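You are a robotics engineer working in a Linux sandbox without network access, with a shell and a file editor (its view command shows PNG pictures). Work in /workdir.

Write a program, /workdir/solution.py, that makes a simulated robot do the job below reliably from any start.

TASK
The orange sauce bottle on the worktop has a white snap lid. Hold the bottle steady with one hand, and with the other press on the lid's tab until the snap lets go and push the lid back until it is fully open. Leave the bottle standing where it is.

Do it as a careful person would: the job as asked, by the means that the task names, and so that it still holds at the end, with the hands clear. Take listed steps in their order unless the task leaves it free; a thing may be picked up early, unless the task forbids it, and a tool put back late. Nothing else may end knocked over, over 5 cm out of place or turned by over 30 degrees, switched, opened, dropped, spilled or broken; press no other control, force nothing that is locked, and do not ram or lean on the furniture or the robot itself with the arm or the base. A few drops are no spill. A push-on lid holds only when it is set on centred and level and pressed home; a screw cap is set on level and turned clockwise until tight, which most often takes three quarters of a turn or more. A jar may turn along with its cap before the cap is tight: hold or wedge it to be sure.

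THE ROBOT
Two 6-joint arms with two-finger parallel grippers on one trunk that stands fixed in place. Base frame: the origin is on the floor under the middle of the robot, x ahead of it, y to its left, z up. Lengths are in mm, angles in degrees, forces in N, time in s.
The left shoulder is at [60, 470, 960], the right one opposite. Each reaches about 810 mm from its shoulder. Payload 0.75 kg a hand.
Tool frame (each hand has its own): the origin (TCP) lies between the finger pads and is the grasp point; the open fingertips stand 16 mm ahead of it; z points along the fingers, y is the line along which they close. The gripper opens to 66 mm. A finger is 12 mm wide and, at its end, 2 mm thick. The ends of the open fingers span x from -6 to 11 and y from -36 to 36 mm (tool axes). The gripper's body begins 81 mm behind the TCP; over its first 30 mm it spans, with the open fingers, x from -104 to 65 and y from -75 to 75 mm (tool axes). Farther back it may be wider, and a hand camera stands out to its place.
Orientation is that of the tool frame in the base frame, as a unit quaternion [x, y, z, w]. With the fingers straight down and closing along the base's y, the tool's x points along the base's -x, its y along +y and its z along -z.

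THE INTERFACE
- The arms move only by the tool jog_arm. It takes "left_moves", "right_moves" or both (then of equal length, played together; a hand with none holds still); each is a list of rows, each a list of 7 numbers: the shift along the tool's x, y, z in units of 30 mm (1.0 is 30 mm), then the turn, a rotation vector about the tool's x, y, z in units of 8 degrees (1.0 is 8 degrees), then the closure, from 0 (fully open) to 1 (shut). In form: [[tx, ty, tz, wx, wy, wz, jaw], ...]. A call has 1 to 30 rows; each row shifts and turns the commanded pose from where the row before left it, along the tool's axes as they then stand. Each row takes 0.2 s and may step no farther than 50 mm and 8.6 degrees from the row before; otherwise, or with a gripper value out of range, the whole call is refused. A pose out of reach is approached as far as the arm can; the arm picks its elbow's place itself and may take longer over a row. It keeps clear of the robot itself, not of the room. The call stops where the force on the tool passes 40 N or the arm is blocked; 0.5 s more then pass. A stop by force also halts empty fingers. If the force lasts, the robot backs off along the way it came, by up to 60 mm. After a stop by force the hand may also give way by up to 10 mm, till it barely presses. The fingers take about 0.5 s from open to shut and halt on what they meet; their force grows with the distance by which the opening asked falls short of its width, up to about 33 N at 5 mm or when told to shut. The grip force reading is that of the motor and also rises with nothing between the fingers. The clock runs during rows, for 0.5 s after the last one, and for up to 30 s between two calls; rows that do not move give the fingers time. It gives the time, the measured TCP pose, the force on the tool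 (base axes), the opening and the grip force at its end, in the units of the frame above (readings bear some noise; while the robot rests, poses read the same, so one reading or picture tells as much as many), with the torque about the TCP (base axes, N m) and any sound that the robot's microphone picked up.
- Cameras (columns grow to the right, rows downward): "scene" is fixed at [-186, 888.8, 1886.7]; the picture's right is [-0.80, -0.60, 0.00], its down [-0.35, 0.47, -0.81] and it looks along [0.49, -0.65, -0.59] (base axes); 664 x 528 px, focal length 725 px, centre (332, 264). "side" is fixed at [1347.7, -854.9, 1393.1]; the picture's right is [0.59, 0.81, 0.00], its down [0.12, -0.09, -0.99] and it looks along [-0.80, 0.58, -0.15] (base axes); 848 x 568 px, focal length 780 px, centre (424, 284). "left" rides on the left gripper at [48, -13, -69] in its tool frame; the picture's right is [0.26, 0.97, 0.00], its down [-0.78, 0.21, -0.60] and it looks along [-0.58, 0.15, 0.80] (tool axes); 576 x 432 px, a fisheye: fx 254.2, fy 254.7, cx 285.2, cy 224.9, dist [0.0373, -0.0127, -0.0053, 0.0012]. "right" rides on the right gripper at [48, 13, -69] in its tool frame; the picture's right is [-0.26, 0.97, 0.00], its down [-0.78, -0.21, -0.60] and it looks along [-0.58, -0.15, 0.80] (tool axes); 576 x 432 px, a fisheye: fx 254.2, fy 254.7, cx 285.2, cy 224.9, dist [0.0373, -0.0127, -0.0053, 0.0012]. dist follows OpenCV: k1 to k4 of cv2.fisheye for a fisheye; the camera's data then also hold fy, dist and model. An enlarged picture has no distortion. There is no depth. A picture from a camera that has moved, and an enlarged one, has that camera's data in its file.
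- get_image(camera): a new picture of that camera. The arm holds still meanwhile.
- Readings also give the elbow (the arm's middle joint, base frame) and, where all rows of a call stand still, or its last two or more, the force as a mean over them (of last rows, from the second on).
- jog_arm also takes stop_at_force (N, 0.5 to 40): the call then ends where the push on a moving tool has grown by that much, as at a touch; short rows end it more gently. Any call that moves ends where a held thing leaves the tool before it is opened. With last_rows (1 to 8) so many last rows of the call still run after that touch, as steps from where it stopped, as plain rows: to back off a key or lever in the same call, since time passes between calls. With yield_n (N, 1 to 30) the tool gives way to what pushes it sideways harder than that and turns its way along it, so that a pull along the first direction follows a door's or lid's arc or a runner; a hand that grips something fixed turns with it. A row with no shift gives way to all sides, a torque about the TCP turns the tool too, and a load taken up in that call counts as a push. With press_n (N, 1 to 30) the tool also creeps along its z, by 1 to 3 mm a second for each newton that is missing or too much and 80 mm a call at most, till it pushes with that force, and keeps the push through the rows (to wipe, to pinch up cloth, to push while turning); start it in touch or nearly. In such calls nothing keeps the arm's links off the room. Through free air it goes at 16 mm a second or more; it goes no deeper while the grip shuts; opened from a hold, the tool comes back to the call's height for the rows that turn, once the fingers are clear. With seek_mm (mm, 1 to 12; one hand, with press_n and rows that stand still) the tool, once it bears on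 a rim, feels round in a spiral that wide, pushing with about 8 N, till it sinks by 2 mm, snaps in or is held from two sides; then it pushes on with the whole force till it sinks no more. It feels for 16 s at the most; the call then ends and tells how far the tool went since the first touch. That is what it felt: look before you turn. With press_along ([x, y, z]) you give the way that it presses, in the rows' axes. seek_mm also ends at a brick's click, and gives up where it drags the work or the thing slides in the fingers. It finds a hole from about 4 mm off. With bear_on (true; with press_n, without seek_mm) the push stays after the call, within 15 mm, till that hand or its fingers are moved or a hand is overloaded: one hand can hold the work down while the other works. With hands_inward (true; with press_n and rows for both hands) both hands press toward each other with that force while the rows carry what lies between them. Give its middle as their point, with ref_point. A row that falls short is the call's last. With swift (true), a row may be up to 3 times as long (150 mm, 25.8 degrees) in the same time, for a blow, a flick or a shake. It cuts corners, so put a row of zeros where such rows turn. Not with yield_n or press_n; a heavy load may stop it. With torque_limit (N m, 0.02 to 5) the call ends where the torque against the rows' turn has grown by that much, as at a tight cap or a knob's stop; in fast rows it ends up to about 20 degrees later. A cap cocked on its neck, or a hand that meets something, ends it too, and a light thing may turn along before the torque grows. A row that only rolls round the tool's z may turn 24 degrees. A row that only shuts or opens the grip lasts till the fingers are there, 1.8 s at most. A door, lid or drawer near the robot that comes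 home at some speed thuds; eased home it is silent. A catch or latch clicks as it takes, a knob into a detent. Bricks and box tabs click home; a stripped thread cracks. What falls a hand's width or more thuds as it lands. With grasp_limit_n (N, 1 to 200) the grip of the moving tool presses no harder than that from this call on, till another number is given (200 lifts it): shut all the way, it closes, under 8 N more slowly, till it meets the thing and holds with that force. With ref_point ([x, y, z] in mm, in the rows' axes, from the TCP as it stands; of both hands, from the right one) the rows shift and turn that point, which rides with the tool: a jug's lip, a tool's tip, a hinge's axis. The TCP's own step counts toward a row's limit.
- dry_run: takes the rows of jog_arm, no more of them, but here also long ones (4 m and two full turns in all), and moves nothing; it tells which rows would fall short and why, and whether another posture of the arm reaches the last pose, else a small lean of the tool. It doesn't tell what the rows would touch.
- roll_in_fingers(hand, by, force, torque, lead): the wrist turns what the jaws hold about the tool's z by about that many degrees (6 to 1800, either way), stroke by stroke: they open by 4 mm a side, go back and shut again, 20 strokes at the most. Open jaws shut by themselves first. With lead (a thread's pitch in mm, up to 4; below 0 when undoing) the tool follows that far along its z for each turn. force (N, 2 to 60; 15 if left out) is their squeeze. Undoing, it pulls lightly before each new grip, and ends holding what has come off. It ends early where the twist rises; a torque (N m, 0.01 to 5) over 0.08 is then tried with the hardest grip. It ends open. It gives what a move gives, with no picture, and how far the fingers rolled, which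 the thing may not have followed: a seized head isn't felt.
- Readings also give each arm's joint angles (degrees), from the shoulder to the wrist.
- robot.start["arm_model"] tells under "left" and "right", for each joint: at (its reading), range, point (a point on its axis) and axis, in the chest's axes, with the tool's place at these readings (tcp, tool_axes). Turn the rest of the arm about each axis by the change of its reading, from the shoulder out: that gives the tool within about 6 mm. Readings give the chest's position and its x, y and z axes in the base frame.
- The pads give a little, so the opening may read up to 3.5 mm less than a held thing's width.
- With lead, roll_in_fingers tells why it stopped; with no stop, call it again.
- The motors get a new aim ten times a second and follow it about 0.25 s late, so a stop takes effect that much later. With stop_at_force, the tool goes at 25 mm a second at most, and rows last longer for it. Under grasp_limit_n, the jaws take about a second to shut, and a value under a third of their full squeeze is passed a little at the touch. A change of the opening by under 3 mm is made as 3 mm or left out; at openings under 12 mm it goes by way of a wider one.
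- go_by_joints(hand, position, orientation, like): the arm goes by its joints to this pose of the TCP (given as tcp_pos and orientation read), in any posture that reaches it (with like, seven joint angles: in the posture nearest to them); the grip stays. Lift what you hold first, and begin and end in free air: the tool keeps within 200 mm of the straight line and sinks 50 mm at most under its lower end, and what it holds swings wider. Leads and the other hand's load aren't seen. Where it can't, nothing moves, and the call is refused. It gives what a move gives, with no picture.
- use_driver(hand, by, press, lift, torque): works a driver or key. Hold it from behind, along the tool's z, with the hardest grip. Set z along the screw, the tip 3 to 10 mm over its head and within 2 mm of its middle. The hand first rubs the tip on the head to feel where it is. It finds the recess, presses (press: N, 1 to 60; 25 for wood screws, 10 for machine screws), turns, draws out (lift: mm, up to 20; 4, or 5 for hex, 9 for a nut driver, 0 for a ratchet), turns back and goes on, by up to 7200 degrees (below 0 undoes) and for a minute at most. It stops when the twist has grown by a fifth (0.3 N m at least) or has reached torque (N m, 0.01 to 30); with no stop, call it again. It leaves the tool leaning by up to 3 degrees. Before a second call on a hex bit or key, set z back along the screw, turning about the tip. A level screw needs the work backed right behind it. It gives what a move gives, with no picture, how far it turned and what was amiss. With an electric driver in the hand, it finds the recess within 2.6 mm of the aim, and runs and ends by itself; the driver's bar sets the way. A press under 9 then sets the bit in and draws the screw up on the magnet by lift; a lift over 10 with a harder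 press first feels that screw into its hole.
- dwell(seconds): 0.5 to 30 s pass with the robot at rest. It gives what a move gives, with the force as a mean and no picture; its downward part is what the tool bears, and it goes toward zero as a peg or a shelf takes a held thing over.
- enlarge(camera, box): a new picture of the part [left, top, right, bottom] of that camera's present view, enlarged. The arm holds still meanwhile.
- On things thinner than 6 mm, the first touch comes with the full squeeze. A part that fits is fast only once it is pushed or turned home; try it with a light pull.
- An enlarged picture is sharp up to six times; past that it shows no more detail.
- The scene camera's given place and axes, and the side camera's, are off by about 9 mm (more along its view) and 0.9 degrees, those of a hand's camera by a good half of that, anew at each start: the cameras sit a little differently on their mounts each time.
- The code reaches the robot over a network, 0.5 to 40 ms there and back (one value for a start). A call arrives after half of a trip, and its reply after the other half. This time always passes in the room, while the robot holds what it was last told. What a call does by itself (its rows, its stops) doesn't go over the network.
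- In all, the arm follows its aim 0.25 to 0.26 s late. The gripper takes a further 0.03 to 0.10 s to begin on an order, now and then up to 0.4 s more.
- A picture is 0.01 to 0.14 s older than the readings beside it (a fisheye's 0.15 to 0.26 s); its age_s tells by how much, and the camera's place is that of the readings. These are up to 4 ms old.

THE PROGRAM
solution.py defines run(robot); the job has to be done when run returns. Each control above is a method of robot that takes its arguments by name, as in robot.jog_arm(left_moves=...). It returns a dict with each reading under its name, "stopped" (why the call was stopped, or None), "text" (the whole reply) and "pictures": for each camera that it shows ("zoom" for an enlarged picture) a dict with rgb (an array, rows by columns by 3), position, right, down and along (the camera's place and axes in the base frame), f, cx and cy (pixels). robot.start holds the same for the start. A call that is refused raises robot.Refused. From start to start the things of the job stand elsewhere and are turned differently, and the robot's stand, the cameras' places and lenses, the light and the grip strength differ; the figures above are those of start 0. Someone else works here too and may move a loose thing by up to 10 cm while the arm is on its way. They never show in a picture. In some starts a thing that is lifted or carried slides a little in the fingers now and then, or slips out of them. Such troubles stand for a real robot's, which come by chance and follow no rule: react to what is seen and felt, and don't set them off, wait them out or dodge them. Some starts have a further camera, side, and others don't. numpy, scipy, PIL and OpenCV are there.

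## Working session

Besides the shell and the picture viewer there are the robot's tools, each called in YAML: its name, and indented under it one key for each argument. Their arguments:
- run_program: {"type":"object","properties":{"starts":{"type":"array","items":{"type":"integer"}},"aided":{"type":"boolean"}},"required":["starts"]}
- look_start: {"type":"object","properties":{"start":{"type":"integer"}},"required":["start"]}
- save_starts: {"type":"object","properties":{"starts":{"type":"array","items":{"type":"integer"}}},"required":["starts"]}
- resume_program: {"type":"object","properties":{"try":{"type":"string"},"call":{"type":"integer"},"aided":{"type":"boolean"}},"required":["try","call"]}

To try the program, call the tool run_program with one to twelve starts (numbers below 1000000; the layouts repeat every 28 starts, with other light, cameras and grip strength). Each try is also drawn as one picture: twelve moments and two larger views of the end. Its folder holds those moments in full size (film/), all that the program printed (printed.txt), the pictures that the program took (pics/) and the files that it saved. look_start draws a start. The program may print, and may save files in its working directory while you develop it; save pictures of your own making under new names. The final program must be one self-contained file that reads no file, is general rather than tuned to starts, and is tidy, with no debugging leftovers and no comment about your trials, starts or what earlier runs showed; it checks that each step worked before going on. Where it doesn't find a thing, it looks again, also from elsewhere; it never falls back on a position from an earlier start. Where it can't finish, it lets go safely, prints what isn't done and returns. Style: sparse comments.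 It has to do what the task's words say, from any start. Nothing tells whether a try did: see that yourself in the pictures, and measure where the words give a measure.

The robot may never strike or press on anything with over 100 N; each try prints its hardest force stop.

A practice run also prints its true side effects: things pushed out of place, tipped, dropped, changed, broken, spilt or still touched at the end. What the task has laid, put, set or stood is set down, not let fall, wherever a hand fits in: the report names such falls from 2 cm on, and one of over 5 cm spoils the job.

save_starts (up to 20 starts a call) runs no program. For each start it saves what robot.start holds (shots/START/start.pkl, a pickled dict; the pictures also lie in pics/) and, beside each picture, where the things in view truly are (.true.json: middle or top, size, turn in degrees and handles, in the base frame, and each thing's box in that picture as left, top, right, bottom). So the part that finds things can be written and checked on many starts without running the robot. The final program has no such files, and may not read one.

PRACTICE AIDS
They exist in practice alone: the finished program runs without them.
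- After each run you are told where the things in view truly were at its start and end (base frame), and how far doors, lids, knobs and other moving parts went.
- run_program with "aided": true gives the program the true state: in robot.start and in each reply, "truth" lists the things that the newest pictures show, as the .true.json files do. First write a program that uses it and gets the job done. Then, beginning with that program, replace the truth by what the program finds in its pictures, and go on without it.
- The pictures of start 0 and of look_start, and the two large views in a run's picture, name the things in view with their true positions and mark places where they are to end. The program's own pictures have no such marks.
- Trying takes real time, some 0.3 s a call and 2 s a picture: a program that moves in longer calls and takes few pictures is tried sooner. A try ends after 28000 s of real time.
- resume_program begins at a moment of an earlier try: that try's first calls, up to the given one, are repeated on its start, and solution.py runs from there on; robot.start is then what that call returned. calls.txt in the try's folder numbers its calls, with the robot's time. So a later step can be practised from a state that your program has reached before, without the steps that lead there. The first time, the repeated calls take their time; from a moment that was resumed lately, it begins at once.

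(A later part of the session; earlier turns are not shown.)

```bash
cd /workdir && ls && cat dev/build.sh && wc -l solution.py src/*.py dev/trace.py && cat src/a_vision.py
```

```text
dev
pics
runs
shots
solution.py
src
src_v1
start0
cd /workdir; cat src/a_vision.py src/b_arm.py src/c_job.py > /tmp/sol.py
if [ "$1" = final ]; then cp /tmp/sol.py solution.py; else cat /tmp/sol.py dev/trace.py > solution.py; fi
python3 -m py_compile solution.py; rm -rf __pycache__
 1052 solution.py
  475 src/a_vision.py
  235 src/b_arm.py
  269 src/c_job.py
   73 dev/trace.py
 2104 total
"""Open the sauce bottle's snap lid: one hand holds the bottle, the other lifts the tab and folds the lid back."""
from collections import namedtuple
from contextlib import suppress
from itertools import product

import cv2
import numpy as np
from scipy.ndimage import map_coordinates
from scipy.spatial.transform import Rotation

UP = np.array([0.0, 0.0, 1.0])

# Bottle frame (mm): origin under the middle of the foot, z up, x toward the tab.
BODY_Z = [0, 3, 8, 20, 35, 50, 65, 80, 95, 110, 122, 130, 138, 146, 155, 165, 173, 178, 183]
BODY_X = [17.7, 23.3, 25.8, 25.4, 25.4, 24.8, 23.6, 23.1, 24.6, 25.4,
          25.7, 25.3, 23.5, 20.6, 19.6, 19.6, 18.2, 16.8, 16.8]
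BODY_Y = [33.1, 38.0, 40.4, 40.4, 40.4, 40.2, 37.4, 37.1, 39.6, 40.5,
          40.4, 39.8, 37.2, 32.5, 27.9, 22.6, 18.3, 16.8, 16.8]
BODY_POWER = ([0, 60, 125, 150, 183], [2.5, 2.7, 2.6, 2.65, 1.85])
LABELS = [(0.0, 65.7, 26.8, 113.0), (180.0, 56.0, 31.0, 100.0)]  # middle and half angle, bottom, top
CAP_RADIUS, CAP_BOTTOM, SEAM, CAP_TOP, CAP_BEVEL = 20.0, 182.3, 195.6, 206.7, 3.2
HINGE = np.array([-20.0, 0.0, 197.5])
TAB_CORNERS = np.array(list(product((18.0, 24.5), (-7.0, 7.0), (197.0, 200.5))))
FULLY_OPEN, LID_TOLERANCE = 150.0, 9.0

# Finger wedge in the tool frame: its end, and how it grows per mm behind the end.
TIP_Z, TIP_TOP, TIP_BOTTOM, TIP_INNER, TIP_OUTER = 16.7, 8.1, -2.0, 0.8, 1.2
TOP_SLOPE, BOTTOM_SLOPE, SIDE_SLOPE = 0.22, 0.18, 0.39
TIP_MIDDLE = (TIP_TOP + TIP_BOTTOM) / 2

# Degrees by which waist, shoulder and elbow trail their command when they turn backward and forward.
PLAY = np.array([[-0.15, -2.25, -0.8], [0.12, -0.35, -0.05]])
STILL = [0.0] * 6

WORKTOP_MIDDLE, WORKTOP_SPAN = np.array([500.0, 0.0, 914.0]), (400, 550)  # the region that is searched
HOLD_HEIGHT, FOLD_PITCH = 163.0, 5.0
HOLD_DOWN_FORCE, MOST_LIFT_FORCE, STOP_FORCE = 18.0, 28.0, 8.0
ATTEMPTS = 4


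class Trouble(Exception):
    """A step did not work."""


def unit(v):
    return v / np.linalg.norm(v, axis=-1, keepdims=True)


def wrap(degrees):
    return (degrees + 180.0) % 360.0 - 180.0


def turn(rotation_vector):
    return Rotation.from_rotvec(rotation_vector, degrees=True).as_matrix()


def turn_between(a, b):
    return Rotation.from_matrix(b @ a.T).as_rotvec(degrees=True)


def heading(degrees):
    a = np.radians(degrees)
    return np.stack([np.cos(a), np.sin(a), np.zeros_like(a)], -1)


def azimuth(v):
    return np.degrees(np.arctan2(v[1], v[0]))


class Pose(namedtuple("Pose", "p R")):
    def __call__(self, points):
        return np.asarray(points, float) @ self.R.T + self.p

    def __matmul__(self, other):
        return Pose(self(other.p), self.R @ other.R)

    def inverse(self):
        return Pose(-self.p @ self.R, self.R.T)

    def shifted(self, by):
        return Pose(self.p + by, self.R)

    def backed(self, mm):
        return self.shifted(-mm * self.R[:, 2])


def swing(point, rotation_vector):
    """The motion that turns about an axis through point."""
    rotation = turn(rotation_vector)
    return Pose(point - rotation @ point, rotation)


# ---------------------------------------------------------------- pictures

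def camera_of(picture):
    axes = np.column_stack([picture[k] for k in ("right", "down", "along")])
    return Pose(np.array(picture["position"], float), Rotation.from_matrix(axes).as_matrix())


class View:
    """A picture with its camera, and the colour measures that the fits use."""

    def __init__(self, picture, camera=None):
        self.data = picture
        self.position, self.axes = camera or camera_of(picture)
        self.rgb = picture["rgb"].astype(np.float32) + 4
        self.size = np.array(self.rgb.shape[1::-1])
        r, g, b = self.rgb.transpose(2, 0, 1)
        self.orange = np.clip((1.45 - (g + b) / r) / 0.7, 0, 1) * np.clip((r - 40) / 40, 0, 1)
        self.sauce = np.clip((self.orange - 0.45) / 0.35, 0, 1)
        self.bright = b / np.percentile(b, 99.5)
        self.white = np.clip((b / r - 0.6) / 0.15, 0, 1) * np.clip((self.bright - 0.3) / 0.15, 0, 1)
        self.dark = 1 - np.clip((2 * r - b) / np.percentile(r, 80), 0, 1)

    def project(self, points):
        c = self.data
        x, y, z = np.moveaxis((points - self.position) @ self.axes, -1, 0)
        if c.get("model") == "fisheye":
            radius = np.hypot(x, y) + 1e-9
            angle = np.arctan2(radius, z)
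            scale = angle * np.polyval([*c["dist"][::-1], 1.0], angle ** 2) / radius
        else:
            scale = 1 / np.maximum(z, 1.0)
        return np.stack([c["cx"] + c["f"] * x * scale, c["cy"] + c.get("fy", c["f"]) * y * scale], -1)

    def pixels_per_mm(self, point):
        return self.data["f"] / np.linalg.norm(point - self.position)

    def shows(self, pixels):
        return ((pixels > 3) & (pixels < self.size - 3)).all(-1)

    def outward(self, points, normals):
        pixels = self.project(points)
        return pixels, unit(self.project(points + 0.1 * normals) - pixels)

    def box_round(self, points, margin):
        pixels = self.project(points)
        middle = (pixels.min(0) + pixels.max(0)) / 2
        half = np.ptp(pixels, axis=0).max() / 2 + margin * self.pixels_per_mm(points.mean(0))
        half = min(half, self.size.min() / 2 - 1)
        middle = np.clip(middle, half, self.size - half)
        return [int(v) for v in (*(middle - half), *(middle + half))]


def sample(layer, pixels):
    return map_coordinates(layer, [pixels[..., 1] - 0.5, pixels[..., 0] - 0.5], order=1, mode="nearest")


def hull_mask(view, points):
    mask = np.zeros(view.rgb.shape[:2], np.float32)
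    return cv2.fillConvexPoly(mask, cv2.convexHull(view.project(points).astype(np.int32)), 1.0)


def find_steps(layer, pixels, normals, reach):
    """Offset and height of the strongest drop of the layer along each normal."""
    width = int(np.clip(reach / 2, 4, 12))
    count = int(2 * reach)
    offsets = 0.5 * np.arange(-count - width, count + width + 1)
    line = pixels[:, None] + normals[:, None] * offsets[:, None]
    beside = 1.5 * (normals[:, ::-1] * [1, -1])[:, None]
    profile = sum(sample(layer, line + k * beside) for k in (-1, 0, 1)) / 3
    ramp = np.linspace(0.3, 1, width)
    drop = np.lib.stride_tricks.sliding_window_view(profile, 2 * width + 1, axis=1) @ np.r_[ramp, 0, -ramp[::-1]]
    drop /= ramp.sum()
    best = np.clip((drop * (1 - 0.3 * np.linspace(-1, 1, drop.shape[1]) ** 2)).argmax(1), 1, drop.shape[1] - 2)
    a, b, c = (drop[np.arange(len(drop)), best + k] for k in (-1, 0, 1))
    return 0.5 * (best - count + np.clip(0.5 * (a - c) / np.minimum(a - 2 * b + c, -1e-6), -1, 1)), b


def robust_solve(residuals, start, spread, scale):
    """Gauss-Newton with Cauchy weights and a prior of the given spread round zero."""
    x = np.array(start, float)
    for _ in range(4):
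        r = residuals(x)
        jacobian = np.stack([(residuals(x + 1e-3 * e) - r) / 1e-3 for e in np.eye(len(x))], 1)
        weight = 0.3 / (scale ** 2 + r ** 2)
        prior = 1 / np.square(spread)
        normal = jacobian.T @ (jacobian * weight[:, None]) + np.diag(prior)
        x -= np.linalg.solve(normal, jacobian.T @ (weight * r) + prior * x)
    return x


# ---------------------------------------------------------------- the bottle's shape

def body_point(z, angle):
    c, s = np.cos(np.radians(angle)), np.sin(np.radians(angle))
    power = np.interp(z, *BODY_POWER)
    k = (np.abs(c) ** power + np.abs(s) ** power) ** (-1 / power)
    return np.stack([np.interp(z, BODY_Z, BODY_X) * k * c, np.interp(z, BODY_Z, BODY_Y) * k * s, z + 0 * c], -1)


def body_frame(z, angle):
    """Point, sideways tangent, upward tangent and normal of the body's surface."""
    sideways = unit(body_point(z, angle + 1) - body_point(z, angle - 1))
    upward = unit(body_point(z + 1.5, angle) - body_point(z - 1.5, angle))
    return body_point(z, angle), sideways, upward, unit(np.cross(sideways, upward))


def on_label(z, angle, grow=0.0):
    return np.any([(np.abs(wrap(angle - middle)) < half + 2 * grow) & (z > low - grow) & (z < high + grow)
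                   for middle, half, low, high in LABELS], axis=0)


def label_borders():
    """Points on the labels' edges, with tangent, surface normal and the direction into the label."""
    parts = []
    for middle, half, low, high in LABELS:
        across, upward = middle + np.linspace(-0.9, 0.9, 16) * half, np.linspace(low + 4, high - 4, 12)
        for z, sign in ((low, 1), (high, -1)):
            point, sideways, up, normal = body_frame(np.full(16, z), across)
            parts.append((point, sideways, normal, sign * up))
        for sign in (1, -1):
            point, sideways, up, normal = body_frame(upward, np.full(12, middle - sign * half))
            parts.append((point, up, normal, sign * sideways))
    return [np.concatenate(part) for part in zip(*parts)]


GRID_Z, GRID_ANGLE = np.meshgrid(np.arange(7.0, 181, 3.5), np.arange(0.0, 361, 6), indexing="ij")
GRID_POINT, _, _, GRID_NORMAL = body_frame(GRID_Z, GRID_ANGLE)
BORDERS = label_borders()
BOTTLE_BOX = np.array([[x, y, z] for x in (-25, 25) for y in (-35, 35) for z in (0, CAP_TOP)])
CAP_BOX = np.array([[x, y, z] for x in (-20, 20) for y in (-20, 20) for z in (165, CAP_TOP)])
LID_BOX = np.array([[x, y, z] for x in (-55, 20) for y in (-20, 20) for z in (150, 235)])


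def edge_normals(points, tangents, toward, eye):
    normals = unit(np.cross(points - eye, tangents))
    return normals * np.sign((normals * toward).sum(-1, keepdims=True))


def body_edges(eye):
    """Edges with orange on their inner side as seen from eye (bottle frame): points and outward normals."""
    facing = ((eye - GRID_POINT) * GRID_NORMAL).sum(-1)
    i, j = np.nonzero(facing[:, :-1] * facing[:, 1:] < 0)
    z, angle = GRID_Z[i, j], GRID_ANGLE[i, j] + 6 * facing[i, j] / (facing[i, j] - facing[i, j + 1])
    keep = ~on_label(z, angle, 4.0)
    outline, _, _, outline_normals = body_frame(z[keep], angle[keep])

    foot, sideways, _, normal = body_frame(np.full(36, 2.5), np.arange(0.0, 360, 10))
    keep = (unit(eye - foot) * unit(normal * [1, 1, 0])).sum(-1) > 0.2
    foot, foot_normals = foot[keep], edge_normals(foot[keep], sideways[keep], -UP, eye)

    border, tangent, normal, inward = BORDERS
    keep = (unit(eye - border) * normal).sum(-1) > 0.2
    border, border_normals = border[keep], edge_normals(border[keep], tangent[keep], inward[keep], eye)

    points = np.concatenate([outline, foot, border])
    normals = np.concatenate([outline_normals, foot_normals, border_normals])
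    probe = (points + 0.8 * normals)[:, None] + unit(eye - points)[:, None] * np.arange(4.0, 100, 6)[:, None]
    x, y, z = np.moveaxis(probe, -1, 0)
    power = np.interp(z, *BODY_POWER)
    spread = np.abs(x / np.interp(z, BODY_Z, BODY_X)) ** power + np.abs(y / np.interp(z, BODY_Z, BODY_Y)) ** power
    hidden = np.where(z < CAP_BOTTOM, spread < 0.97, (np.hypot(x, y) < CAP_RADIUS + 1) & (z < CAP_TOP)).any(1)
    return points[~hidden], normals[~hidden]


def cap_edges(eye, lid_shut):
    """The white cap's outline as seen from eye: points and outward normals."""
    radial = heading(np.arange(0.0, 360, 6))
    tangent = np.cross(UP, radial)
    near = radial @ eye > CAP_RADIUS
    points = [CAP_RADIUS * radial[near] + CAP_BOTTOM * UP]
    normals = [edge_normals(points[0], tangent[near], -UP, eye)]
    flank = np.degrees(np.arccos(min(CAP_RADIUS / np.hypot(*eye[:2]), 1.0)))
    heights = np.arange(CAP_BOTTOM + 1.5, CAP_TOP - CAP_BEVEL if lid_shut else SEAM - 1, 1.5)
    for side in heading(azimuth(eye) + np.array([-flank, flank])):
        points.append(CAP_RADIUS * side + heights[:, None] * UP)
        normals.append(np.tile(side, (len(heights), 1)))
    if lid_shut:
        far = ~near if eye[2] > CAP_TOP else near
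        core = (CAP_RADIUS - CAP_BEVEL) * radial[far] + (CAP_TOP - CAP_BEVEL) * UP
        normals.append(edge_normals(core + CAP_BEVEL * UP, tangent[far], UP, eye))
        points.append(core + CAP_BEVEL * normals[-1])
    return np.concatenate(points), np.concatenate(normals)


# ---------------------------------------------------------------- finding the bottle

Fit = namedtuple("Fit", "pose body cap")  # with the shares of the body's and the cap's edges that were found


def fit_bottle(view, guess, reaches, spread=(30.0, 4.0, 15.0), lid_shut=True, covered=None):
    """Fit the bottle's pose to the picture's edges. spread: how far place, lean and turn may be off."""
    pivot = 160 * UP

    def pose_of(x):
        return guess @ swing(pivot, x[3:]).shifted(x[:3])

    x = np.zeros(6)
    for reach in reaches:
        pose = pose_of(x)
        eye = pose.inverse()(view.position)
        body, cap = body_edges(eye), cap_edges(eye, lid_shut)
        points, normals = (np.concatenate(pair) for pair in zip(body, cap))
        is_cap = np.arange(len(points)) >= len(body[0])
        pixels, outward = view.outward(pose(points), normals @ pose.R.T)
        scale = view.pixels_per_mm(pose(pivot))
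        offset, height = np.zeros((2, len(points)))
        for layer, part in ((view.orange, ~is_cap), (view.bright, is_cap)):
            offset[part], height[part] = find_steps(layer, pixels[part], outward[part], max(reach * scale, 2.0))
        found = pixels + offset[:, None] * outward
        in_sight = view.shows(pixels)
        if covered is not None:
            in_sight &= sample(covered, pixels) < 0.5
        good = in_sight & (height > np.where(is_cap, 0.1, 0.22))

        def residuals(x):
            return ((view.project(pose_of(x)(points[good])) - found[good]) * outward[good]).sum(1) / scale

        x = robust_solve(residuals, x, np.repeat(spread, [3, 2, 1]), max(reach / 5, 0.3))
    close = np.zeros(len(points), bool)
    close[good] = np.abs(residuals(x)) < max(0.8, 1.0 / scale)
    return Fit(pose_of(x), *(close[part].sum() / max((in_sight & part).sum(), 20) for part in (~is_cap, is_cap)))


def likely_places(view, middle, span, lifts):
    """Places for the bottle's foot where the picture shows an orange column under a white top, best first."""
    steps = [np.arange(-s, s + 1, 7.0) for s in span]
    feet = middle + np.stack(np.meshgrid(*steps, lifts), -1).reshape(-1, 3)
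    across = unit(np.cross(UP, feet - view.position))

    def mean(layer, spots):
        pixels = np.stack([view.project(feet + side * across + z * UP) for side, z in spots])
        return (sample(cv2.GaussianBlur(layer, (0, 0), 1.5), pixels) * view.shows(pixels)).mean(0)

    inner = [(0, 168), (-11, 160), (11, 160), (-17, 140), (0, 140), (17, 140), (0, 15)]
    outer = [(side * s, z) for side in (-1, 1) for s, z in ((0, 215), (30, 195), (34, 175), (52, 135), (52, 20))]
    top = [(-10, 200), (0, 200), (10, 200)]
    score = mean(view.sauce, inner) + 0.5 * mean(view.white, top) - mean(view.sauce, outer)
    places = []
    while len(places) < 2 and score.max() > 0.55:
        places.append(feet[score.argmax()])
        score[np.linalg.norm(feet - places[-1], axis=1) < 60] = 0
    return places


def slide_bottle(view, guess, layers):
    """Shift the guess to where the colours on the two sides of its edges match best. Gives match and pose."""
    eye = guess.inverse()(view.position)
    ray = unit(guess(130 * UP) - view.position)
    across = unit(np.cross(ray, UP))
    steps = np.arange(-32.0, 33, 4)
    shifts = np.stack(np.meshgrid(steps, steps, np.arange(-36.0, 37, 12)), -1).reshape(-1, 3)
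    shifts = shifts @ np.array([across, np.cross(ray, across), ray])
    match = 0.0
    for (points, normals), layer, weight in zip((body_edges(eye), cap_edges(eye, True)), layers, (1.0, 0.7)):
        inner, outer = (view.project(guess(points[::3] + mm * normals[::3]) + shifts[:, None]) for mm in (-4, 4))
        match = match + weight * (sample(layer, inner) - sample(layer, outer)).mean(1)
    return match.max(), guess.shifted(shifts[match.argmax()])


def front_label_vote(view, pose, covered):
    """From -1 to 1: whether the taller label, over which the tab lies, is on the pose's front."""
    z, angle = (a.ravel() for a in np.meshgrid([105.0, 107.0, 111.0], np.r_[-52:53:4.0, 128:233:4.0]))
    points, _, _, normals = body_frame(z, angle)
    pixels = view.project(pose(points))
    facing = (unit(pose.inverse()(view.position) - points) * normals).sum(1)
    weight = np.clip(facing - 0.15, 0, 0.3) * view.shows(pixels) * (sample(view.dark, pixels) < 0.4)
    if covered is not None:
        weight *= 1 - sample(covered, pixels)
    votes = np.where(angle < 90, 1, -1) * (1 - 2 * sample(view.sauce, pixels))
    return weight @ votes / max(weight.sum(), 2.0)


def search_bottle(view, foot, covered=None):
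    """Try every turn of the bottle near foot. Gives the best fit and its lead over the one turned half round."""
    def quality(fit):
        return fit.body + 0.3 * fit.cap + 0.2 * front_label_vote(view, fit.pose, covered)

    blur = 2 * view.pixels_per_mm(foot + 130 * UP)
    layers = [cv2.GaussianBlur(layer, (0, 0), blur) for layer in (view.sauce, view.white - view.sauce)]
    slid = [slide_bottle(view, Pose(foot, turn(yaw * UP)), layers) for yaw in range(0, 360, 30)]
    slid.sort(key=lambda match_and_pose: -match_and_pose[0])
    best = max((fit_bottle(view, pose, (12, 9, 6, 4, 2), covered=covered) for _, pose in slid[:6]), key=quality).pose
    pair = [fit_bottle(view, best @ swing(UP, yaw * UP), (6, 4, 2, 1.5), covered=covered) for yaw in (0, 180)]
    pair.sort(key=quality, reverse=True)
    return pair[0], quality(pair[0]) - quality(pair[1])


def lid_edges(eye):
    """The lid's rim and the outline of its top as seen from eye (frame of the shut lid): points and tangents."""
    radial = heading(np.arange(0.0, 360, 5))
    tangent = np.cross(UP, radial)
    near = radial @ eye > CAP_RADIUS
    rim, top = near | (eye[2] < SEAM), ~near if eye[2] > CAP_TOP else near
    core = (CAP_RADIUS - CAP_BEVEL) * radial[top] + (CAP_TOP - CAP_BEVEL) * UP
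    outline = core + CAP_BEVEL * edge_normals(core + CAP_BEVEL * UP, tangent[top], UP, eye)
    return np.vstack([CAP_RADIUS * radial[rim] + SEAM * UP, outline]), np.vstack([tangent[rim], tangent[top]])


def lid_match(view, bottle, covered, angles):
    """How well a lid at each of the angles explains the picture's edges and white area."""
    ring = heading(np.arange(0.0, 360, 10))
    layers = ((CAP_RADIUS, SEAM), (CAP_RADIUS, CAP_TOP - CAP_BEVEL), (CAP_RADIUS - CAP_BEVEL, CAP_TOP))
    dome = np.concatenate([radius * ring + z * UP for radius, z in layers])
    collar = np.concatenate([CAP_RADIUS * ring + z * UP for z in (CAP_BOTTOM, SEAM)])
    scale = view.pixels_per_mm(bottle(HINGE))
    whiteness = (view.white - 0.5) * (1 - covered) * (1 - hull_mask(view, bottle(collar)))
    lid_area = np.pi * (CAP_RADIUS * scale) ** 2
    slopes = np.gradient(cv2.GaussianBlur(np.log(view.rgb[..., 2] + 10), (0, 0), 0.6 * scale), 1 / scale)[::-1]

    def match(lid):
        points, tangents = lid_edges(lid.inverse()(view.position))
        pixels, along = view.outward(lid(points), tangents @ lid.R.T)
        across = along[:, ::-1] * [1, -1]
        slope = np.stack([sample(s, pixels + np.multiply.outer([-0.6, 0, 0.6], scale * across)) for s in slopes], -1)
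        edge, clutter = (slope * across).sum(-1) ** 2, 4 * (slope * along).sum(-1) ** 2
        clean = np.array([0.25, 0.5, 0.25]) @ ((edge - clutter) / (edge + clutter + 0.05 ** 2))
        weight = 1 - sample(covered, pixels)
        inside = np.maximum(hull_mask(view, lid(dome)), hull_mask(view, lid(TAB_CORNERS)))
        return clean @ weight / max(weight.sum(), 40) + 0.5 * (whiteness * inside).sum() / lid_area

    return np.array([match(bottle @ swing(HINGE, [0, -angle, 0])) for angle in angles])


def lid_angle(view, bottle, covered):
    """The lid's angle in the picture. Only a clear match counts for a lid that lies back, as glare is white too."""
    angles = np.arange(0.0, FULLY_OPEN + 11, 2)
    match = lid_match(view, bottle, covered, angles)
    return angles[np.where((angles < 100) | (match > 0.55), match, -np.inf).argmax()]


# ---------------------------------------------------------------- the fingers as their camera sees them

def finger_section(depth, gap):
    """Top, bottom, inner and outer face of the +y finger, depth mm behind its end."""
    return (TIP_TOP + TOP_SLOPE * depth, TIP_BOTTOM - BOTTOM_SLOPE * depth,
            gap / 2 + TIP_INNER + 0 * depth, gap / 2 + TIP_OUTER + SIDE_SLOPE * depth)


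def finger_outline(gap):
    """Points on the open fingers' outline, their tangents and directions away from the finger (tool frame)."""
    rows = []
    for mirror in (np.array([1, 1, 1]), np.array([1, -1, 1])):
        for depth in np.arange(1.5, 24, 1.5):
            top, bottom, inner, outer = finger_section(depth, gap)
            rows.append(mirror * np.array([[top, outer, TIP_Z - depth], [TOP_SLOPE, SIDE_SLOPE, -1], [0, 1, 1]]))
            rows.append(mirror * np.array([[bottom, inner, TIP_Z - depth], [BOTTOM_SLOPE, 0, 1], [0, -1, 0]]))
        for x in np.linspace(TIP_BOTTOM + 1.5, TIP_TOP - 1.5, 8):
            rows.append(mirror * np.array([[x, gap / 2 + TIP_INNER, TIP_Z], [1, 0, 0], [0, 0, 1]]))
    return np.array(rows).transpose(1, 0, 2)


def fit_mount(view, tool, gap):
    """How far the hand's camera sits from its given place (tool axes), and the share of finger edges found."""
    points, tangents, away = finger_outline(gap)
    normals = edge_normals(points, tangents, away, tool.inverse()(view.position)) @ tool.R.T
    outward = view.outward(tool(points), normals)[1]
    shifts = np.stack(np.meshgrid(*[np.arange(-16, 16.1, 1.6)] * 3), -1).reshape(-1, 3)
    pixels = view.project(tool(points - shifts[:, None]))
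    scale = view.pixels_per_mm(tool(TIP_Z * UP))
    blurred = cv2.GaussianBlur(view.dark, (0, 0), 0.7 * scale)
    contrast = sample(blurred, pixels - 1.2 * scale * outward) - sample(blurred, pixels + 1.2 * scale * outward)
    x = shifts[contrast.sum(1).argmax()]
    for reach in (3.0, 1.5, 1.0):
        pixels = view.project(tool(points - x))
        offset, height = find_steps(view.dark, pixels, outward, reach * scale)
        good = height > 0.15
        found = (pixels + offset[:, None] * outward)[good]

        def residuals(x):
            return ((view.project(tool(points[good] - x)) - found) * outward[good]).sum(1) / scale

        x = robust_solve(residuals, x, np.full(3, 5.0), reach / 5)
    return x, (np.abs(residuals(x)) < 0.4).sum() / len(points)


def finger_mask(view, tool, gap):
    """Where the hand's own fingers cover its picture."""
    depth = np.linspace(0, 50, 11)
    top, bottom, inner, outer = finger_section(depth, gap)
    corners = np.concatenate([np.stack([x, y, TIP_Z - depth], 1) for x in (top, bottom) for y in (inner, outer)])
    mask = np.maximum(*(hull_mask(view, tool(corners * [1, side, 1])) for side in (1, -1)))
    grow = 2 * int(1.5 * view.pixels_per_mm(tool(TIP_Z * UP))) + 1
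    return cv2.dilate(mask, np.ones((grow, grow), np.uint8))
```

```bash
cd /workdir && cat src/b_arm.py
```

```text
# ---------------------------------------------------------------- arms

def tool_axes(direction, pitch):
    """Fingers pointing along the heading and down by pitch, closing level, camera on top."""
    forward = heading(direction) * np.cos(np.radians(pitch)) - UP * np.sin(np.radians(pitch))
    upward = unit(UP - forward * forward[2])
    return np.column_stack([upward, np.cross(forward, upward), forward])


def upright(pose):
    return Pose(pose(SEAM * UP) - SEAM * UP, turn(azimuth(pose.R[:, 0]) * UP))


class Arm:
    """Kinematics from the robot's arm model. Joints: waist, shoulder, (unused), elbow, roll, bend, roll."""

    def __init__(self, start, name):
        model = start["arm_model"][name]
        points = np.array(model["point"]) + start["chest position"]
        self.shoulder = points[1]
        self.upper, self.fore = np.linalg.norm(points[3] - points[1]), np.linalg.norm(points[5] - points[3])
        self.hand = np.linalg.norm(np.array(model["tcp"]) - model["point"][5])
        self.sense = np.sign(model["axis"][0][2])
        upper_arm = (points[3] - points[1]) @ turn(self.sense * model["at"][0] * UP)
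        self.crook = np.degrees(np.arctan2(upper_arm[0], upper_arm[2])) - model["at"][1]
        self.limits = np.array(model["range"], float)

    def joints(self, tool):
        """Joint angles with a positive bend of the wrist; the elbow's is negative out of reach."""
        wrist = tool.backed(self.hand).p - self.shoulder
        distance = np.linalg.norm(wrist)
        cosine = (distance ** 2 - self.upper ** 2 - self.fore ** 2) / (2 * self.upper * self.fore)
        elbow = np.arccos(np.clip(cosine, -1, 1))
        shoulder = np.arctan2(np.hypot(*wrist[:2]), wrist[2])
        shoulder -= np.arctan2(self.fore * np.sin(elbow), self.upper + self.fore * np.cos(elbow))
        shoulder, elbow, waist = np.degrees(shoulder), np.degrees(elbow), azimuth(wrist)
        w = (turn(waist * UP) @ turn([0, shoulder + elbow, 0])).T @ tool.R
        first, last = azimuth(w[:2, 2]), azimuth([-w[2, 0], w[2, 1]])
        bend = np.degrees(np.arccos(np.clip(w[2, 2], -1, 1)))
        elbow = elbow + self.crook if distance < self.upper + self.fore else self.upper + self.fore - distance
        waist, first, last = self.sense * np.array([waist, first, last])
        return np.array([waist, shoulder - self.crook, 0, elbow, first, bend, last])

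    def moves(self, start, end):
        """The turns of waist, shoulder and elbow between two tool poses."""
        return (self.joints(end) - self.joints(start))[[0, 1, 3]]

    def command(self, tool, lag):
        """The command that holds the tool in this pose while waist, shoulder and elbow trail by lag."""
        waist, shoulder = self.joints(tool)[:2]
        plane = turn(self.sense * waist * UP)
        elbow = self.shoulder + plane @ turn([0, shoulder + self.crook, 0]) @ UP * self.upper
        tool = swing(self.shoulder, lag[1] * plane[:, 1]) @ swing(elbow, lag[2] * plane[:, 1]) @ tool
        return swing(self.shoulder, lag[0] * self.sense * UP) @ tool

    def strain(self, path):
        """How near a path of tool poses comes to the joints' limits, full stretch and a straight wrist."""
        q = np.unwrap([self.joints(tool) for tool in path], period=360, axis=0)
        low = self.limits[:, 0] + [10, 15, 0, 50, 30, 0, 30]
        high = self.limits[:, 1] - [10, 10, 0, 20, 30, 25, 30]
        over = np.maximum(np.maximum(low - q, q - high), 0).max(0) / [5, 8, 1, 13, 8, 8, 8]
        return (over ** 2).sum() + (max(22 - q[:, 5].min(), 0) / 6) ** 2


class Hand:
    """One hand and its camera. bottle is the bottle's pose as this hand's own readings place it."""

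    def __init__(self, robot, name):
        self.robot, self.name = robot, name
        self.arm = Arm(robot.start, name)
        self.skew = np.eye(3)  # the tool's true axes in those that are read
        self.lag = PLAY.mean(0)
        self.jaw = 0.0
        self.bottle = None
        self.read(robot.start)
        self.wide = robot.start["pictures"][name]
        self.camera = self.tool.inverse() @ camera_of(self.wide)
        self.mount, self.mount_quality = fit_mount(View(self.wide), self.tool, self.gap)

    def read(self, reply):
        axes = Rotation.from_quat(reply[self.name + "_orientation"]).as_matrix()
        self.reading = Pose(np.array(reply[self.name + "_tcp_pos"], float), axes)
        self.gap = reply[self.name + "_finger_gap"]
        self.force = np.array(reply[self.name + "_wrist_force"], float)
        return reply

    @property
    def tool(self):
        return Pose(self.reading.p, self.reading.R @ self.skew)

    @property
    def pose(self):
        """The tool in the bottle's frame."""
        return self.bottle.inverse() @ self.tool

    @property
    def tip(self):
        return self.pose([TIP_TOP, 0, TIP_Z])

    def way(self, base_heading):
        """A heading in the bottle's frame."""
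        return wrap(base_heading - azimuth(self.bottle.R[:, 0]))

    def drawn_in(self, tool, mm):
        """The pose raised and brought nearer to the shoulder."""
        return tool.shifted(mm * unit((self.arm.shoulder - tool.backed(self.arm.hand).p) * [1, 1, 0]) + 70 * UP)

    def travel(self, tool):
        """Go a long way, well above the bottle and short of full stretch."""
        if np.linalg.norm(tool.p - self.tool.p) < 120 and np.linalg.norm(turn_between(tool.R, self.tool.R)) < 6:
            return self.jog(tool)
        if self.tool.R[2, 2] > -0.7:
            self.jog(self.drawn_in(self.tool, 25), step=25.0)
        for mm in (25, 70, 140, 200, 0):
            goal = self.drawn_in(Pose(tool.p, tool.R @ self.skew.T), mm)
            try:
                self.read(self.robot.go_by_joints(hand=self.name, position=goal.p.tolist(),
                                                  orientation=Rotation.from_matrix(goal.R).as_quat().tolist(),
                                                  like=self.arm.joints(goal).tolist()))
            except self.robot.Refused:
                continue
            self.lag = np.clip(self.arm.moves(self.reading, goal), *PLAY)
            return self.jog(tool, step=25.0)
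        raise Trouble(f"the {self.name} arm finds no way to the bottle")

    def send(self, rows, **options):
        for k in range(0, len(rows), 30):
            moves = [[*row, self.jaw] for row in rows[k:k + 30]]
            reply = self.read(self.robot.jog_arm(**{self.name + "_moves": moves}, **options))
            if reply["stopped"]:
                raise Trouble(f"the {self.name} hand was stopped: {reply['stopped']}")

    def jog(self, goal, step=15.0):
        """Go straight to the goal; the first row takes up the play of the joints that change direction."""
        start, shift, spin = self.reading, goal.p - self.tool.p, turn_between(self.tool.R, goal.R)
        count = int(max(np.linalg.norm(shift) / step, np.linalg.norm(spin) / 5)) + 1
        path = [Pose(start.p + part * shift, turn(part * spin) @ start.R) for part in np.linspace(0, 1, count + 1)]
        bounds = np.minimum(PLAY[0], self.lag), np.maximum(PLAY[1], self.lag)
        lag = np.clip(self.lag + 12 * self.arm.moves(start, path[-1]), *bounds)
        commands = [self.arm.command(start, self.lag)] + [self.arm.command(pose, lag) for pose in path]
        steps = [a.inverse() @ b for a, b in zip(commands, commands[1:])]
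        self.send([np.r_[s.p / 30, turn_between(np.eye(3), s.R) / 8].tolist() for s in steps] + [STILL])
        moved, loaded = self.arm.moves(start, self.reading), PLAY + 0.4 * (PLAY - PLAY[::-1])
        held_back = np.clip(lag + self.arm.moves(self.reading, path[-1]), *loaded)
        self.lag = np.select([moved < -0.5, moved > 0.5], list(PLAY), held_back)

    def grip(self, jaw):
        if jaw != self.jaw:
            self.jaw = jaw
            self.send([STILL] * 4)

    def bear_down(self, force):
        self.send([STILL] * 8, press_n=force, press_along=(-UP @ self.reading.R).tolist(), bear_on=True)

    def ease_off(self):
        """Take the downward push out of the soft joints, so that the hand stays put when it opens."""
        for _ in range(8):
            rise = np.clip(1.5 * self.force[2], 3, 25) * UP @ self.reading.R
            self.send([np.r_[rise / 30, 0, 0, 0].tolist(), STILL])
            if self.force[2] < 1.5:
                break
        self.lag = PLAY.mean(0)

    def nudge(self, shift):
        self.jog(self.bottle @ self.pose.shifted(shift))

    def is_at(self, goal, tolerance):
        return (np.abs(self.pose.p - goal.p) < tolerance).all()

    def reach(self, goal, tolerance, tries=4):
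        """Go to a pose in the bottle's frame."""
        for _ in range(tries):
            self.jog(self.bottle @ goal)
            if self.is_at(goal, tolerance):
                break

    def servo(self, goal, tolerance, look):
        """Go to a pose in the bottle's frame and confirm it by look(), which renews the bottle's pose."""
        for _ in range(4):
            self.reach(goal, tolerance)
            look()
            if self.is_at(goal, 1.3 * np.asarray(tolerance)):
                return
        if not self.is_at(goal, 2.5 * np.asarray(tolerance)):
            raise Trouble(f"the {self.name} hand does not get to its place")

    def view(self, picture):
        self.reading = camera_of(picture) @ self.camera.inverse()
        return View(picture, self.tool @ self.camera.shifted(self.mount))

    def look(self):
        """A whole picture, which also serves to check the camera's mount against the open fingers."""
        self.wide = self.robot.get_image(camera=self.name)["pictures"][self.name]
        view = View(self.wide)
        mount, quality = fit_mount(view, camera_of(self.wide) @ self.camera.inverse(), self.gap)
        if quality > self.mount_quality:
            self.mount, self.mount_quality = mount, quality
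        return self.view(self.wide)

    def look_closely(self, points):
        """An enlarged picture round the points, and where the fingers cover it."""
        box = View(self.wide, self.tool @ self.camera.shifted(self.mount)).box_round(points, 18.0)
        view = self.view(self.robot.enlarge(camera=self.name, box=box)["pictures"]["zoom"])
        return view, finger_mask(view, self.tool, self.gap)

    def place_bottle(self, seen):
        """The bottle stands upright: what it seems to lean is the error of the hand's reading."""
        righting = swing(self.reading.p, np.degrees(np.cross(seen.R[:, 2], UP)))
        self.skew = Rotation.from_matrix(self.reading.R.T @ righting.R @ self.tool.R).as_matrix()
        self.bottle = upright(righting @ seen)

    def find(self, near, span=(140, 140)):
        """Search round near for the bottle."""
        for foot in likely_places(self.look(), near, span, [-20, 0, 20]):
            view, covered = self.look_closely(foot + BOTTLE_BOX)
            fit, lead = search_bottle(view, foot, covered)
            if fit.body > 0.45 and fit.cap > 0.3 and lead > 0.1 and fit.pose.R[2, 2] > 0.95:
                self.place_bottle(fit.pose)
                return True
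        return False

    def track(self, box, lid_shut):
        """Renew the bottle's pose from a picture of this part of it; False if it is not seen there."""
        view, covered = self.look_closely(self.bottle(box))
        fit = fit_bottle(view, self.bottle, (10, 6, 4, 2, 1.2), (8.0, 1.5, 2.0), lid_shut, covered)
        seen = fit.body + fit.cap > 0.7
        if seen:
            self.place_bottle(fit.pose)
        return seen

    def watch(self):
        if not any(self.track(BOTTLE_BOX, False) for _ in range(2)):
            raise Trouble(f"the {self.name} hand lost sight of the bottle")
```

```bash
cd /workdir && cat src/c_job.py dev/trace.py
```

```text
# ---------------------------------------------------------------- tool poses in the bottle's frame

def hand_pose(point, way, pitch, on_tool):
    axes = tool_axes(way, pitch)
    return Pose(np.asarray(point, float) - axes @ on_tool, axes)


def lookout_pose(way):
    return hand_pose((CAP_TOP + 70) * UP, way, 0, [0, 0, 100])


def hold_pose(way):
    return hand_pose(HOLD_HEIGHT * UP, way, 0, [TIP_MIDDLE, 0, 4])


def inspect_pose(way):
    return hand_pose((SEAM + 20) * UP, way, FOLD_PITCH, [TIP_MIDDLE, 0, TIP_Z + 62])


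def tab_pose(way, distance=CAP_RADIUS + 1, height=SEAM - 6):
    """The upper corner of the shut fingertips beside the cap, under the tab."""
    return hand_pose([distance, 2 * heading(way)[1], height], way, 0, [TIP_TOP, 0, TIP_Z])


def fold_pose(way, angle):
    """The fingertips against the lid's underside when it stands at angle."""
    radius = np.interp(angle, [30, 70, 110, 150], [38, 29, 29, 33])
    point = HINGE + turn([0, -angle, 0]) @ [radius, 4 * heading(way)[1], -5]
    return hand_pose(point, way, FOLD_PITCH, [TIP_MIDDLE, 0, TIP_Z])


# ---------------------------------------------------------------- sharing out the work

Plan = namedtuple("Plan", "opener opener_heading holder holder_heading")


def holding(way):
    behind_hinge = max(35 - abs(way), 0)
    return [lookout_pose(way), hold_pose(way).backed(65), hold_pose(way)], (behind_hinge / 22) ** 2


def opening(way):
    askew = 180 - abs(way)
    path = [lookout_pose(way), tab_pose(way, 42), tab_pose(way)] + [fold_pose(way, a) for a in (55, 110, FULLY_OPEN)]
    return path, (askew / 45) ** 2 + (max(askew - 70, 0) / 8) ** 2


def rate_headings(hand, role):
    """The cost of each heading (base frame) from which the hand could play the role."""
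    straight = azimuth(hand.bottle.p - hand.arm.shoulder)
    costs = {}
    for h in range(-180, 180, 4):
        if abs(h - straight) < 85:
            path, cost = role(hand.way(h))
            costs[h] = cost + hand.arm.strain([hand.bottle @ pose for pose in path]) + ((h - straight) / 55) ** 2
    return costs


def rate_plans(hands):
    costs = {}
    for opener, holder in (hands, hands[::-1]):
        opens, holds = rate_headings(opener, opening), rate_headings(holder, holding)
        for a, b in product(opens, holds):
            crowding = max(115 - abs(wrap(a - b)), 0)
            costs[Plan(opener, a, holder, b)] = opens[a] + holds[b] + (crowding / 15) ** 2
    return costs


# ---------------------------------------------------------------- the job

class Job:
    def __init__(self, robot):
        self.robot = robot
        self.hands = Hand(robot, "left"), Hand(robot, "right")
        self.opener = self.holder = None
        self.ways = {}  # the hands that are down at the bottle, with their headings in its frame
        self.lid = 0.0

    def locate(self):
        """A rough pose of the bottle from the fixed cameras, else from the hands' cameras."""
        for camera in ("scene", "side", "scene"):
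            if camera in self.robot.start["pictures"]:
                view = View(self.robot.get_image(camera=camera)["pictures"][camera])
                for foot in likely_places(view, WORKTOP_MIDDLE, WORKTOP_SPAN, [0]):
                    fit, lead = search_bottle(view, foot)
                    if fit.body > 0.45 and lead > 0.15:
                        return fit.pose
        for hand in self.hands:
            side = np.sign(hand.arm.shoulder[1])
            hand.travel(Pose(WORKTOP_MIDDLE + [-150, 230 * side, 360], tool_axes(-65 * side, 15)))
            if hand.find(WORKTOP_MIDDLE, WORKTOP_SPAN):
                return hand.bottle
        raise Trouble("the bottle was not found")

    def expect(self, bottle):
        for hand in self.hands:
            hand.bottle = upright(bottle)

    def take_position(self):
        """Bring both hands to where they look down on the bottle, by a plan that suits what they see."""
        if self.hands[0].bottle is None:
            self.expect(self.locate())
        plan = None
        for _ in range(6):
            costs = rate_plans(self.hands)
            best = min(costs, key=costs.get)
            if costs.get(plan, np.inf) < costs[best] + 1.5:
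                self.opener, self.holder = plan.opener, plan.holder
                return plan
            plan = best
            for hand, h in ((plan.opener, plan.opener_heading), (plan.holder, plan.holder_heading)):
                expected = hand.bottle
                hand.travel(expected @ lookout_pose(hand.way(h)))
                found = hand.find(expected.p)
                if not found or np.linalg.norm(hand.bottle.p - expected.p) > 60:
                    self.expect(hand.bottle if found else self.locate())
                    plan = None
                    break
        raise Trouble("the hands do not see the bottle where it was expected")

    def take_hold(self, base_heading):
        """Grip the bottle's shoulder and press it down on the worktop."""
        hand = self.holder
        self.ways[hand] = hand.way(base_heading)
        hold = hold_pose(self.ways[hand])
        hand.servo(hold.backed(85).shifted(55 * UP), 15.0, hand.watch)
        hand.servo(hold.backed(65).shifted(4 * UP), 8.0, hand.watch)
        hand.servo(hold.backed(35).shifted(4 * UP), [3.0, 3.0, 5.0], hand.watch)
        hand.reach(hold.backed(17).shifted(2 * UP), 3.0, tries=1)
        hand.servo(hold, [2.5, 2.5, 3.0], hand.watch)
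        hand.grip(1.0)
        if not 30 < hand.gap < 61:
            raise Trouble("the fingers did not close on the bottle's shoulder")
        hand.bear_down(HOLD_DOWN_FORCE)
        hand.watch()
        if not hand.is_at(hold, [9.0, 9.0, 16.0]):
            raise Trouble("the bottle does not sit between the fingers")

    def open_lid(self, base_heading):
        hand = self.opener
        if not hand.track(BOTTLE_BOX, False) and not hand.find(hand.bottle.p):
            raise Trouble(f"the {hand.name} hand lost sight of the bottle")
        self.ways[hand] = hand.way(base_heading)
        for _ in range(7):
            if self.inspect():
                return
            hand.grip(1.0)
            if self.lid < 35:
                self.lift_tab()
            else:
                self.fold_lid()
            hand.nudge([15, 0, 6])
        raise Trouble("the lid does not open fully")

    def inspect(self):
        """Measure the lid's angle through the open fingers. True if it is fully open."""
        hand = self.opener
        hand.reach(inspect_pose(self.ways[hand]), 6.0)
        hand.grip(0.0)
        hand.watch()
        view, covered = hand.look_closely(hand.bottle(LID_BOX))
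        self.lid = lid_angle(view, hand.bottle, covered)
        return self.lid > FULLY_OPEN - LID_TOLERANCE

    def lift_tab(self):
        """Slide the fingertips up the cap's side until the tab gives, and raise the lid part way."""
        hand = self.opener
        way = self.ways[hand]

        def look():
            hand.track(CAP_BOX, self.lid < 6)

        hand.servo(tab_pose(way, 42), 5.0, look)
        hand.servo(tab_pose(way, 28), [2.5, 3.0, 3.0], look)
        hand.servo(tab_pose(way), [1.2, 3.0, 3.5], look)
        for _ in range(14):
            x, y, z = hand.tip
            if z > CAP_TOP - 3 or hand.force[2] < -MOST_LIFT_FORCE:
                break
            hand.nudge([np.clip(CAP_RADIUS + 0.7 - x, -2, 0), np.clip(y, -3, 3) - y, 6])
            if hand.tip[2] < SEAM + 1:
                look()
        z = hand.tip[2]
        if z > CAP_TOP + 6:  # the hand sprang up as the snap let go: get under the lid again
            hand.nudge([5, 0, 0])
            hand.reach(tab_pose(way, CAP_RADIUS + 2.5, min(z - 8, CAP_TOP + 2)), 2.5, tries=3)
        if hand.tip[2] > CAP_TOP - 3:
            for angle in (30, 44, 58):
                hand.reach(fold_pose(way, angle), 4.0, tries=2)

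    def fold_lid(self):
        """Follow the lid's arc over the hinge and press it lightly against its stop."""
        hand = self.opener
        way = self.ways[hand]
        first = np.clip(self.lid - 15, 35, 120)
        hand.reach(fold_pose(way, first).shifted([18, 0, 0]), 4.0)
        for angle in np.linspace(first, FULLY_OPEN, int((FULLY_OPEN - first) / 16) + 2):
            hand.reach(fold_pose(way, angle), 5.0, tries=2)
        for _ in range(4):
            hand.nudge([-1, 0, -5])
            if hand.force[2] > STOP_FORCE:
                break

    def withdraw(self, hand):
        """Take the hand back to its lookout; the holder first slides off the bottle on the level."""
        if hand not in self.ways:
            return
        way = self.ways[hand]
        if hand is self.holder:
            if hand.jaw:
                hand.ease_off()
            hand.grip(0.0)
            hold = hold_pose(way).shifted(5 * UP)
            for distance in (12, 30, 60):
                if hold.inverse()(hand.pose.p)[2] > -distance:
                    hand.reach(hold.backed(distance), 5.0, tries=2)
        elif hand.jaw:
            hand.nudge([15, 0, 0])
            hand.reach(inspect_pose(way), 10.0, tries=2)
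        hand.reach(lookout_pose(way), 15.0)
        hand.grip(0.0)
        del self.ways[hand]

    def attempt(self):
        plan = self.take_position()
        self.take_hold(plan.holder_heading)
        self.open_lid(plan.opener_heading)
        self.withdraw(self.holder)
        if not self.inspect():
            raise Trouble("the lid did not stay fully open")

    def clear_away(self):
        """Take both hands off the bottle, the opener first. True if they are clear."""
        for hand in (self.opener, self.holder):
            for _ in range(3):
                with suppress(Trouble, self.robot.Refused):
                    self.withdraw(hand)
        return not self.ways

    def retire(self):
        """Open both hands and draw in those that are clear."""
        for hand in filter(None, (self.opener, self.holder)):
            with suppress(Trouble, self.robot.Refused):
                hand.grip(0.0)
                if hand not in self.ways:
                    hand.jog(hand.drawn_in(hand.tool, 60), step=25.0)


def run(robot):
    job = Job(robot)
    done, clear = False, True
    for _ in range(ATTEMPTS):
        try:
            job.attempt()
            done = True
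        except (Trouble, robot.Refused) as trouble:
            print(f"Attempt given up: {trouble}.")
        clear = job.clear_away()
        if done or not clear:
            break
    job.retire()
    if done:
        print(f"The bottle stands and its lid is fully open (seen at {job.lid:.0f} degrees).")
    else:
        print("NOT DONE: the lid is not confirmed to be fully open.")
    if not clear:
        print("NOT DONE: a hand could not be taken clear of the bottle.")


import pickle
np.set_printoptions(precision=1, suppress=True, linewidth=200)
LOG, LINES, STATE = [], [], dict(truth='', lid=None, t=0, n=0)
def _tr(reply):
    t = reply.get('truth') or []
    b = [x for x in t if x['name'] == 'burger sauce bottle']; l = [x for x in t if 'lid' in x['name']]
    if l: STATE['lid'] = l[0]['now']
    if b: STATE['b'] = f"B{[int(v) for v in b[0]['centre']]} y{b[0]['yaw']:.0f} t{b[0]['tilt']}"
    STATE['truth'] = f"{STATE.get('b','')} L{STATE['lid']}"
def _line(*a):
    LINES.append(f"[{STATE['n']:3d} {STATE['t']:5.1f}] " + ' '.join(str(x) for x in a)); open('trace.txt', 'w').write('\n'.join(LINES) + '\n')
class Proxy:
    def __init__(s, robot): s.r = robot; s.start = robot.start; s.Refused = robot.Refused; _tr(robot.start); LOG.append(dict(tag='start', reply={a: b for a, b in robot.start.items() if a not in ('pictures', 'text')}))
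    def __getattr__(s, name):
        def call(**k):
            try: reply = getattr(s.r, name)(**k)
            except s.Refused as e: _line('REFUSED', name, e); raise
            STATE['n'] += 1; STATE['t'] = reply.get('time_s', STATE['t']); _tr(reply)
            if name not in ('get_image', 'enlarge'): LOG.append(dict(tag='call', n=STATE['n'], name=name, args=k, reply={a: b for a, b in reply.items() if a not in ('pictures', 'text', 'truth')}))
            extra = [x for x in reply['text'].split('\n') if x and not x.startswith(('left_', 'right_', 'time_s', 'chest', 'left joints', 'right joints'))]
            if extra and name not in ('get_image', 'enlarge'): _line('   TEXT', name, extra)
            return reply
        return call
def _wrap(cls, name, after):
    f = getattr(cls, name)
    def g(self, *a, **k):
        try: r = f(self, *a, **k)
        except Trouble as e: _line('TROUBLE in', name, e); raise
        after(self, r, *a, **k); return r
    setattr(cls, name, g)
def _jog(h, r, *path, **k):
    if h.bottle is None: return
    e = (h.pose.p - (h.bottle.inverse() @ path[0]).p) if path else ''
    _line('  jog', h.name[0], 'tip', h.pose([TIP_TOP, 0, TIP_Z]), 'err', e, 'F', h.force, 'lag', h.lag, STATE['truth'])
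_wrap(Hand, 'jog', _jog)
for _m in ('grip', 'bear_down', 'ease_off'): _wrap(Hand, _m, lambda h, r, *a, _m=_m: _line('  ' + _m, h.name[0], 'tip', h.tip if h.bottle else '', 'F', h.force, 'gap', h.gap, STATE['truth']))
_fit = fit_bottle
def fit_bottle(view, guess, reaches, spread=(30.0, 4.0, 15.0), lid_shut=True, covered=None):
    f = _fit(view, guess, reaches, spread, lid_shut, covered)
    if spread[0] < 20:
        _line(' track', f'q {f.body:.2f} {f.cap:.2f}', 'moved', guess.inverse()(f.pose(190 * UP)) - 190 * UP, 'turn', turn_between(guess.R, f.pose.R))
        LOG.append(dict(tag='track', n=STATE['n'], pic=view.data, cam=(view.position, view.axes), guess=tuple(guess), pose=tuple(f.pose), covered=covered > .5, lid=STATE['lid'], lid_shut=lid_shut))
    return f
_lm = lid_match
def lid_match(view, bottle, covered, LID_ANGLES):
    m = _lm(view, bottle, covered, LID_ANGLES)
    _line(' lid', LID_ANGLES[m.argmax()], f'peak {m.max():.2f} margin {m.max()-m[abs(LID_ANGLES-LID_ANGLES[m.argmax()])>=12].max():.2f}')
    LOG.append(dict(tag='lid', n=STATE['n'], pic=view.data, cam=(view.position, view.axes), pose=tuple(bottle), covered=covered > .5, lid=STATE['lid']))
    return m
_search = search_bottle
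def search_bottle(view, foot, covered=None):
    f, lead = _search(view, foot, covered)
    _line('search', f'q {f.body:.2f} {f.cap:.2f} lead {lead:.2f}', f.pose(190 * UP), f'yaw {azimuth(f.pose.R[:,0]):.0f}', STATE['truth'])
    return f, lead
def _phase(name):
    def after(j, r, *a, **k):
        more = ''
        if name == 'take_position':
            p = r; more = f'{p.opener.name} psi {wrap(p.opener.way(p.opener_heading)-180):.0f} hold {p.holder.way(p.holder_heading):.0f} mounts ' + ' '.join(f'{h.mount}{h.mount_quality:.2f}' for h in j.hands)
        if name == 'inspect':
            more = f'seen {j.lid}'
        if name == 'take_hold': more = f'gap {j.holder.gap} {j.holder.pose.p}'
        _line('==', name, more, STATE['truth'])
        if name == 'take_position': print(more.split(' mounts')[0], end='; ')
        if name == 'inspect': print(f"{j.lid:.0f}/{STATE['lid']}" if STATE['lid'] is not None else f'{j.lid:.0f}', end=' ')
    _wrap(Job, name, after)
for _n in [n for n in vars(Job) if not n.startswith('_') and n not in ('expect', 'withdraw')]: _phase(_n)
_run = run
def run(robot):
    try: _run(Proxy(robot))
    finally: pickle.dump(LOG, open('log.pkl', 'wb'))
```

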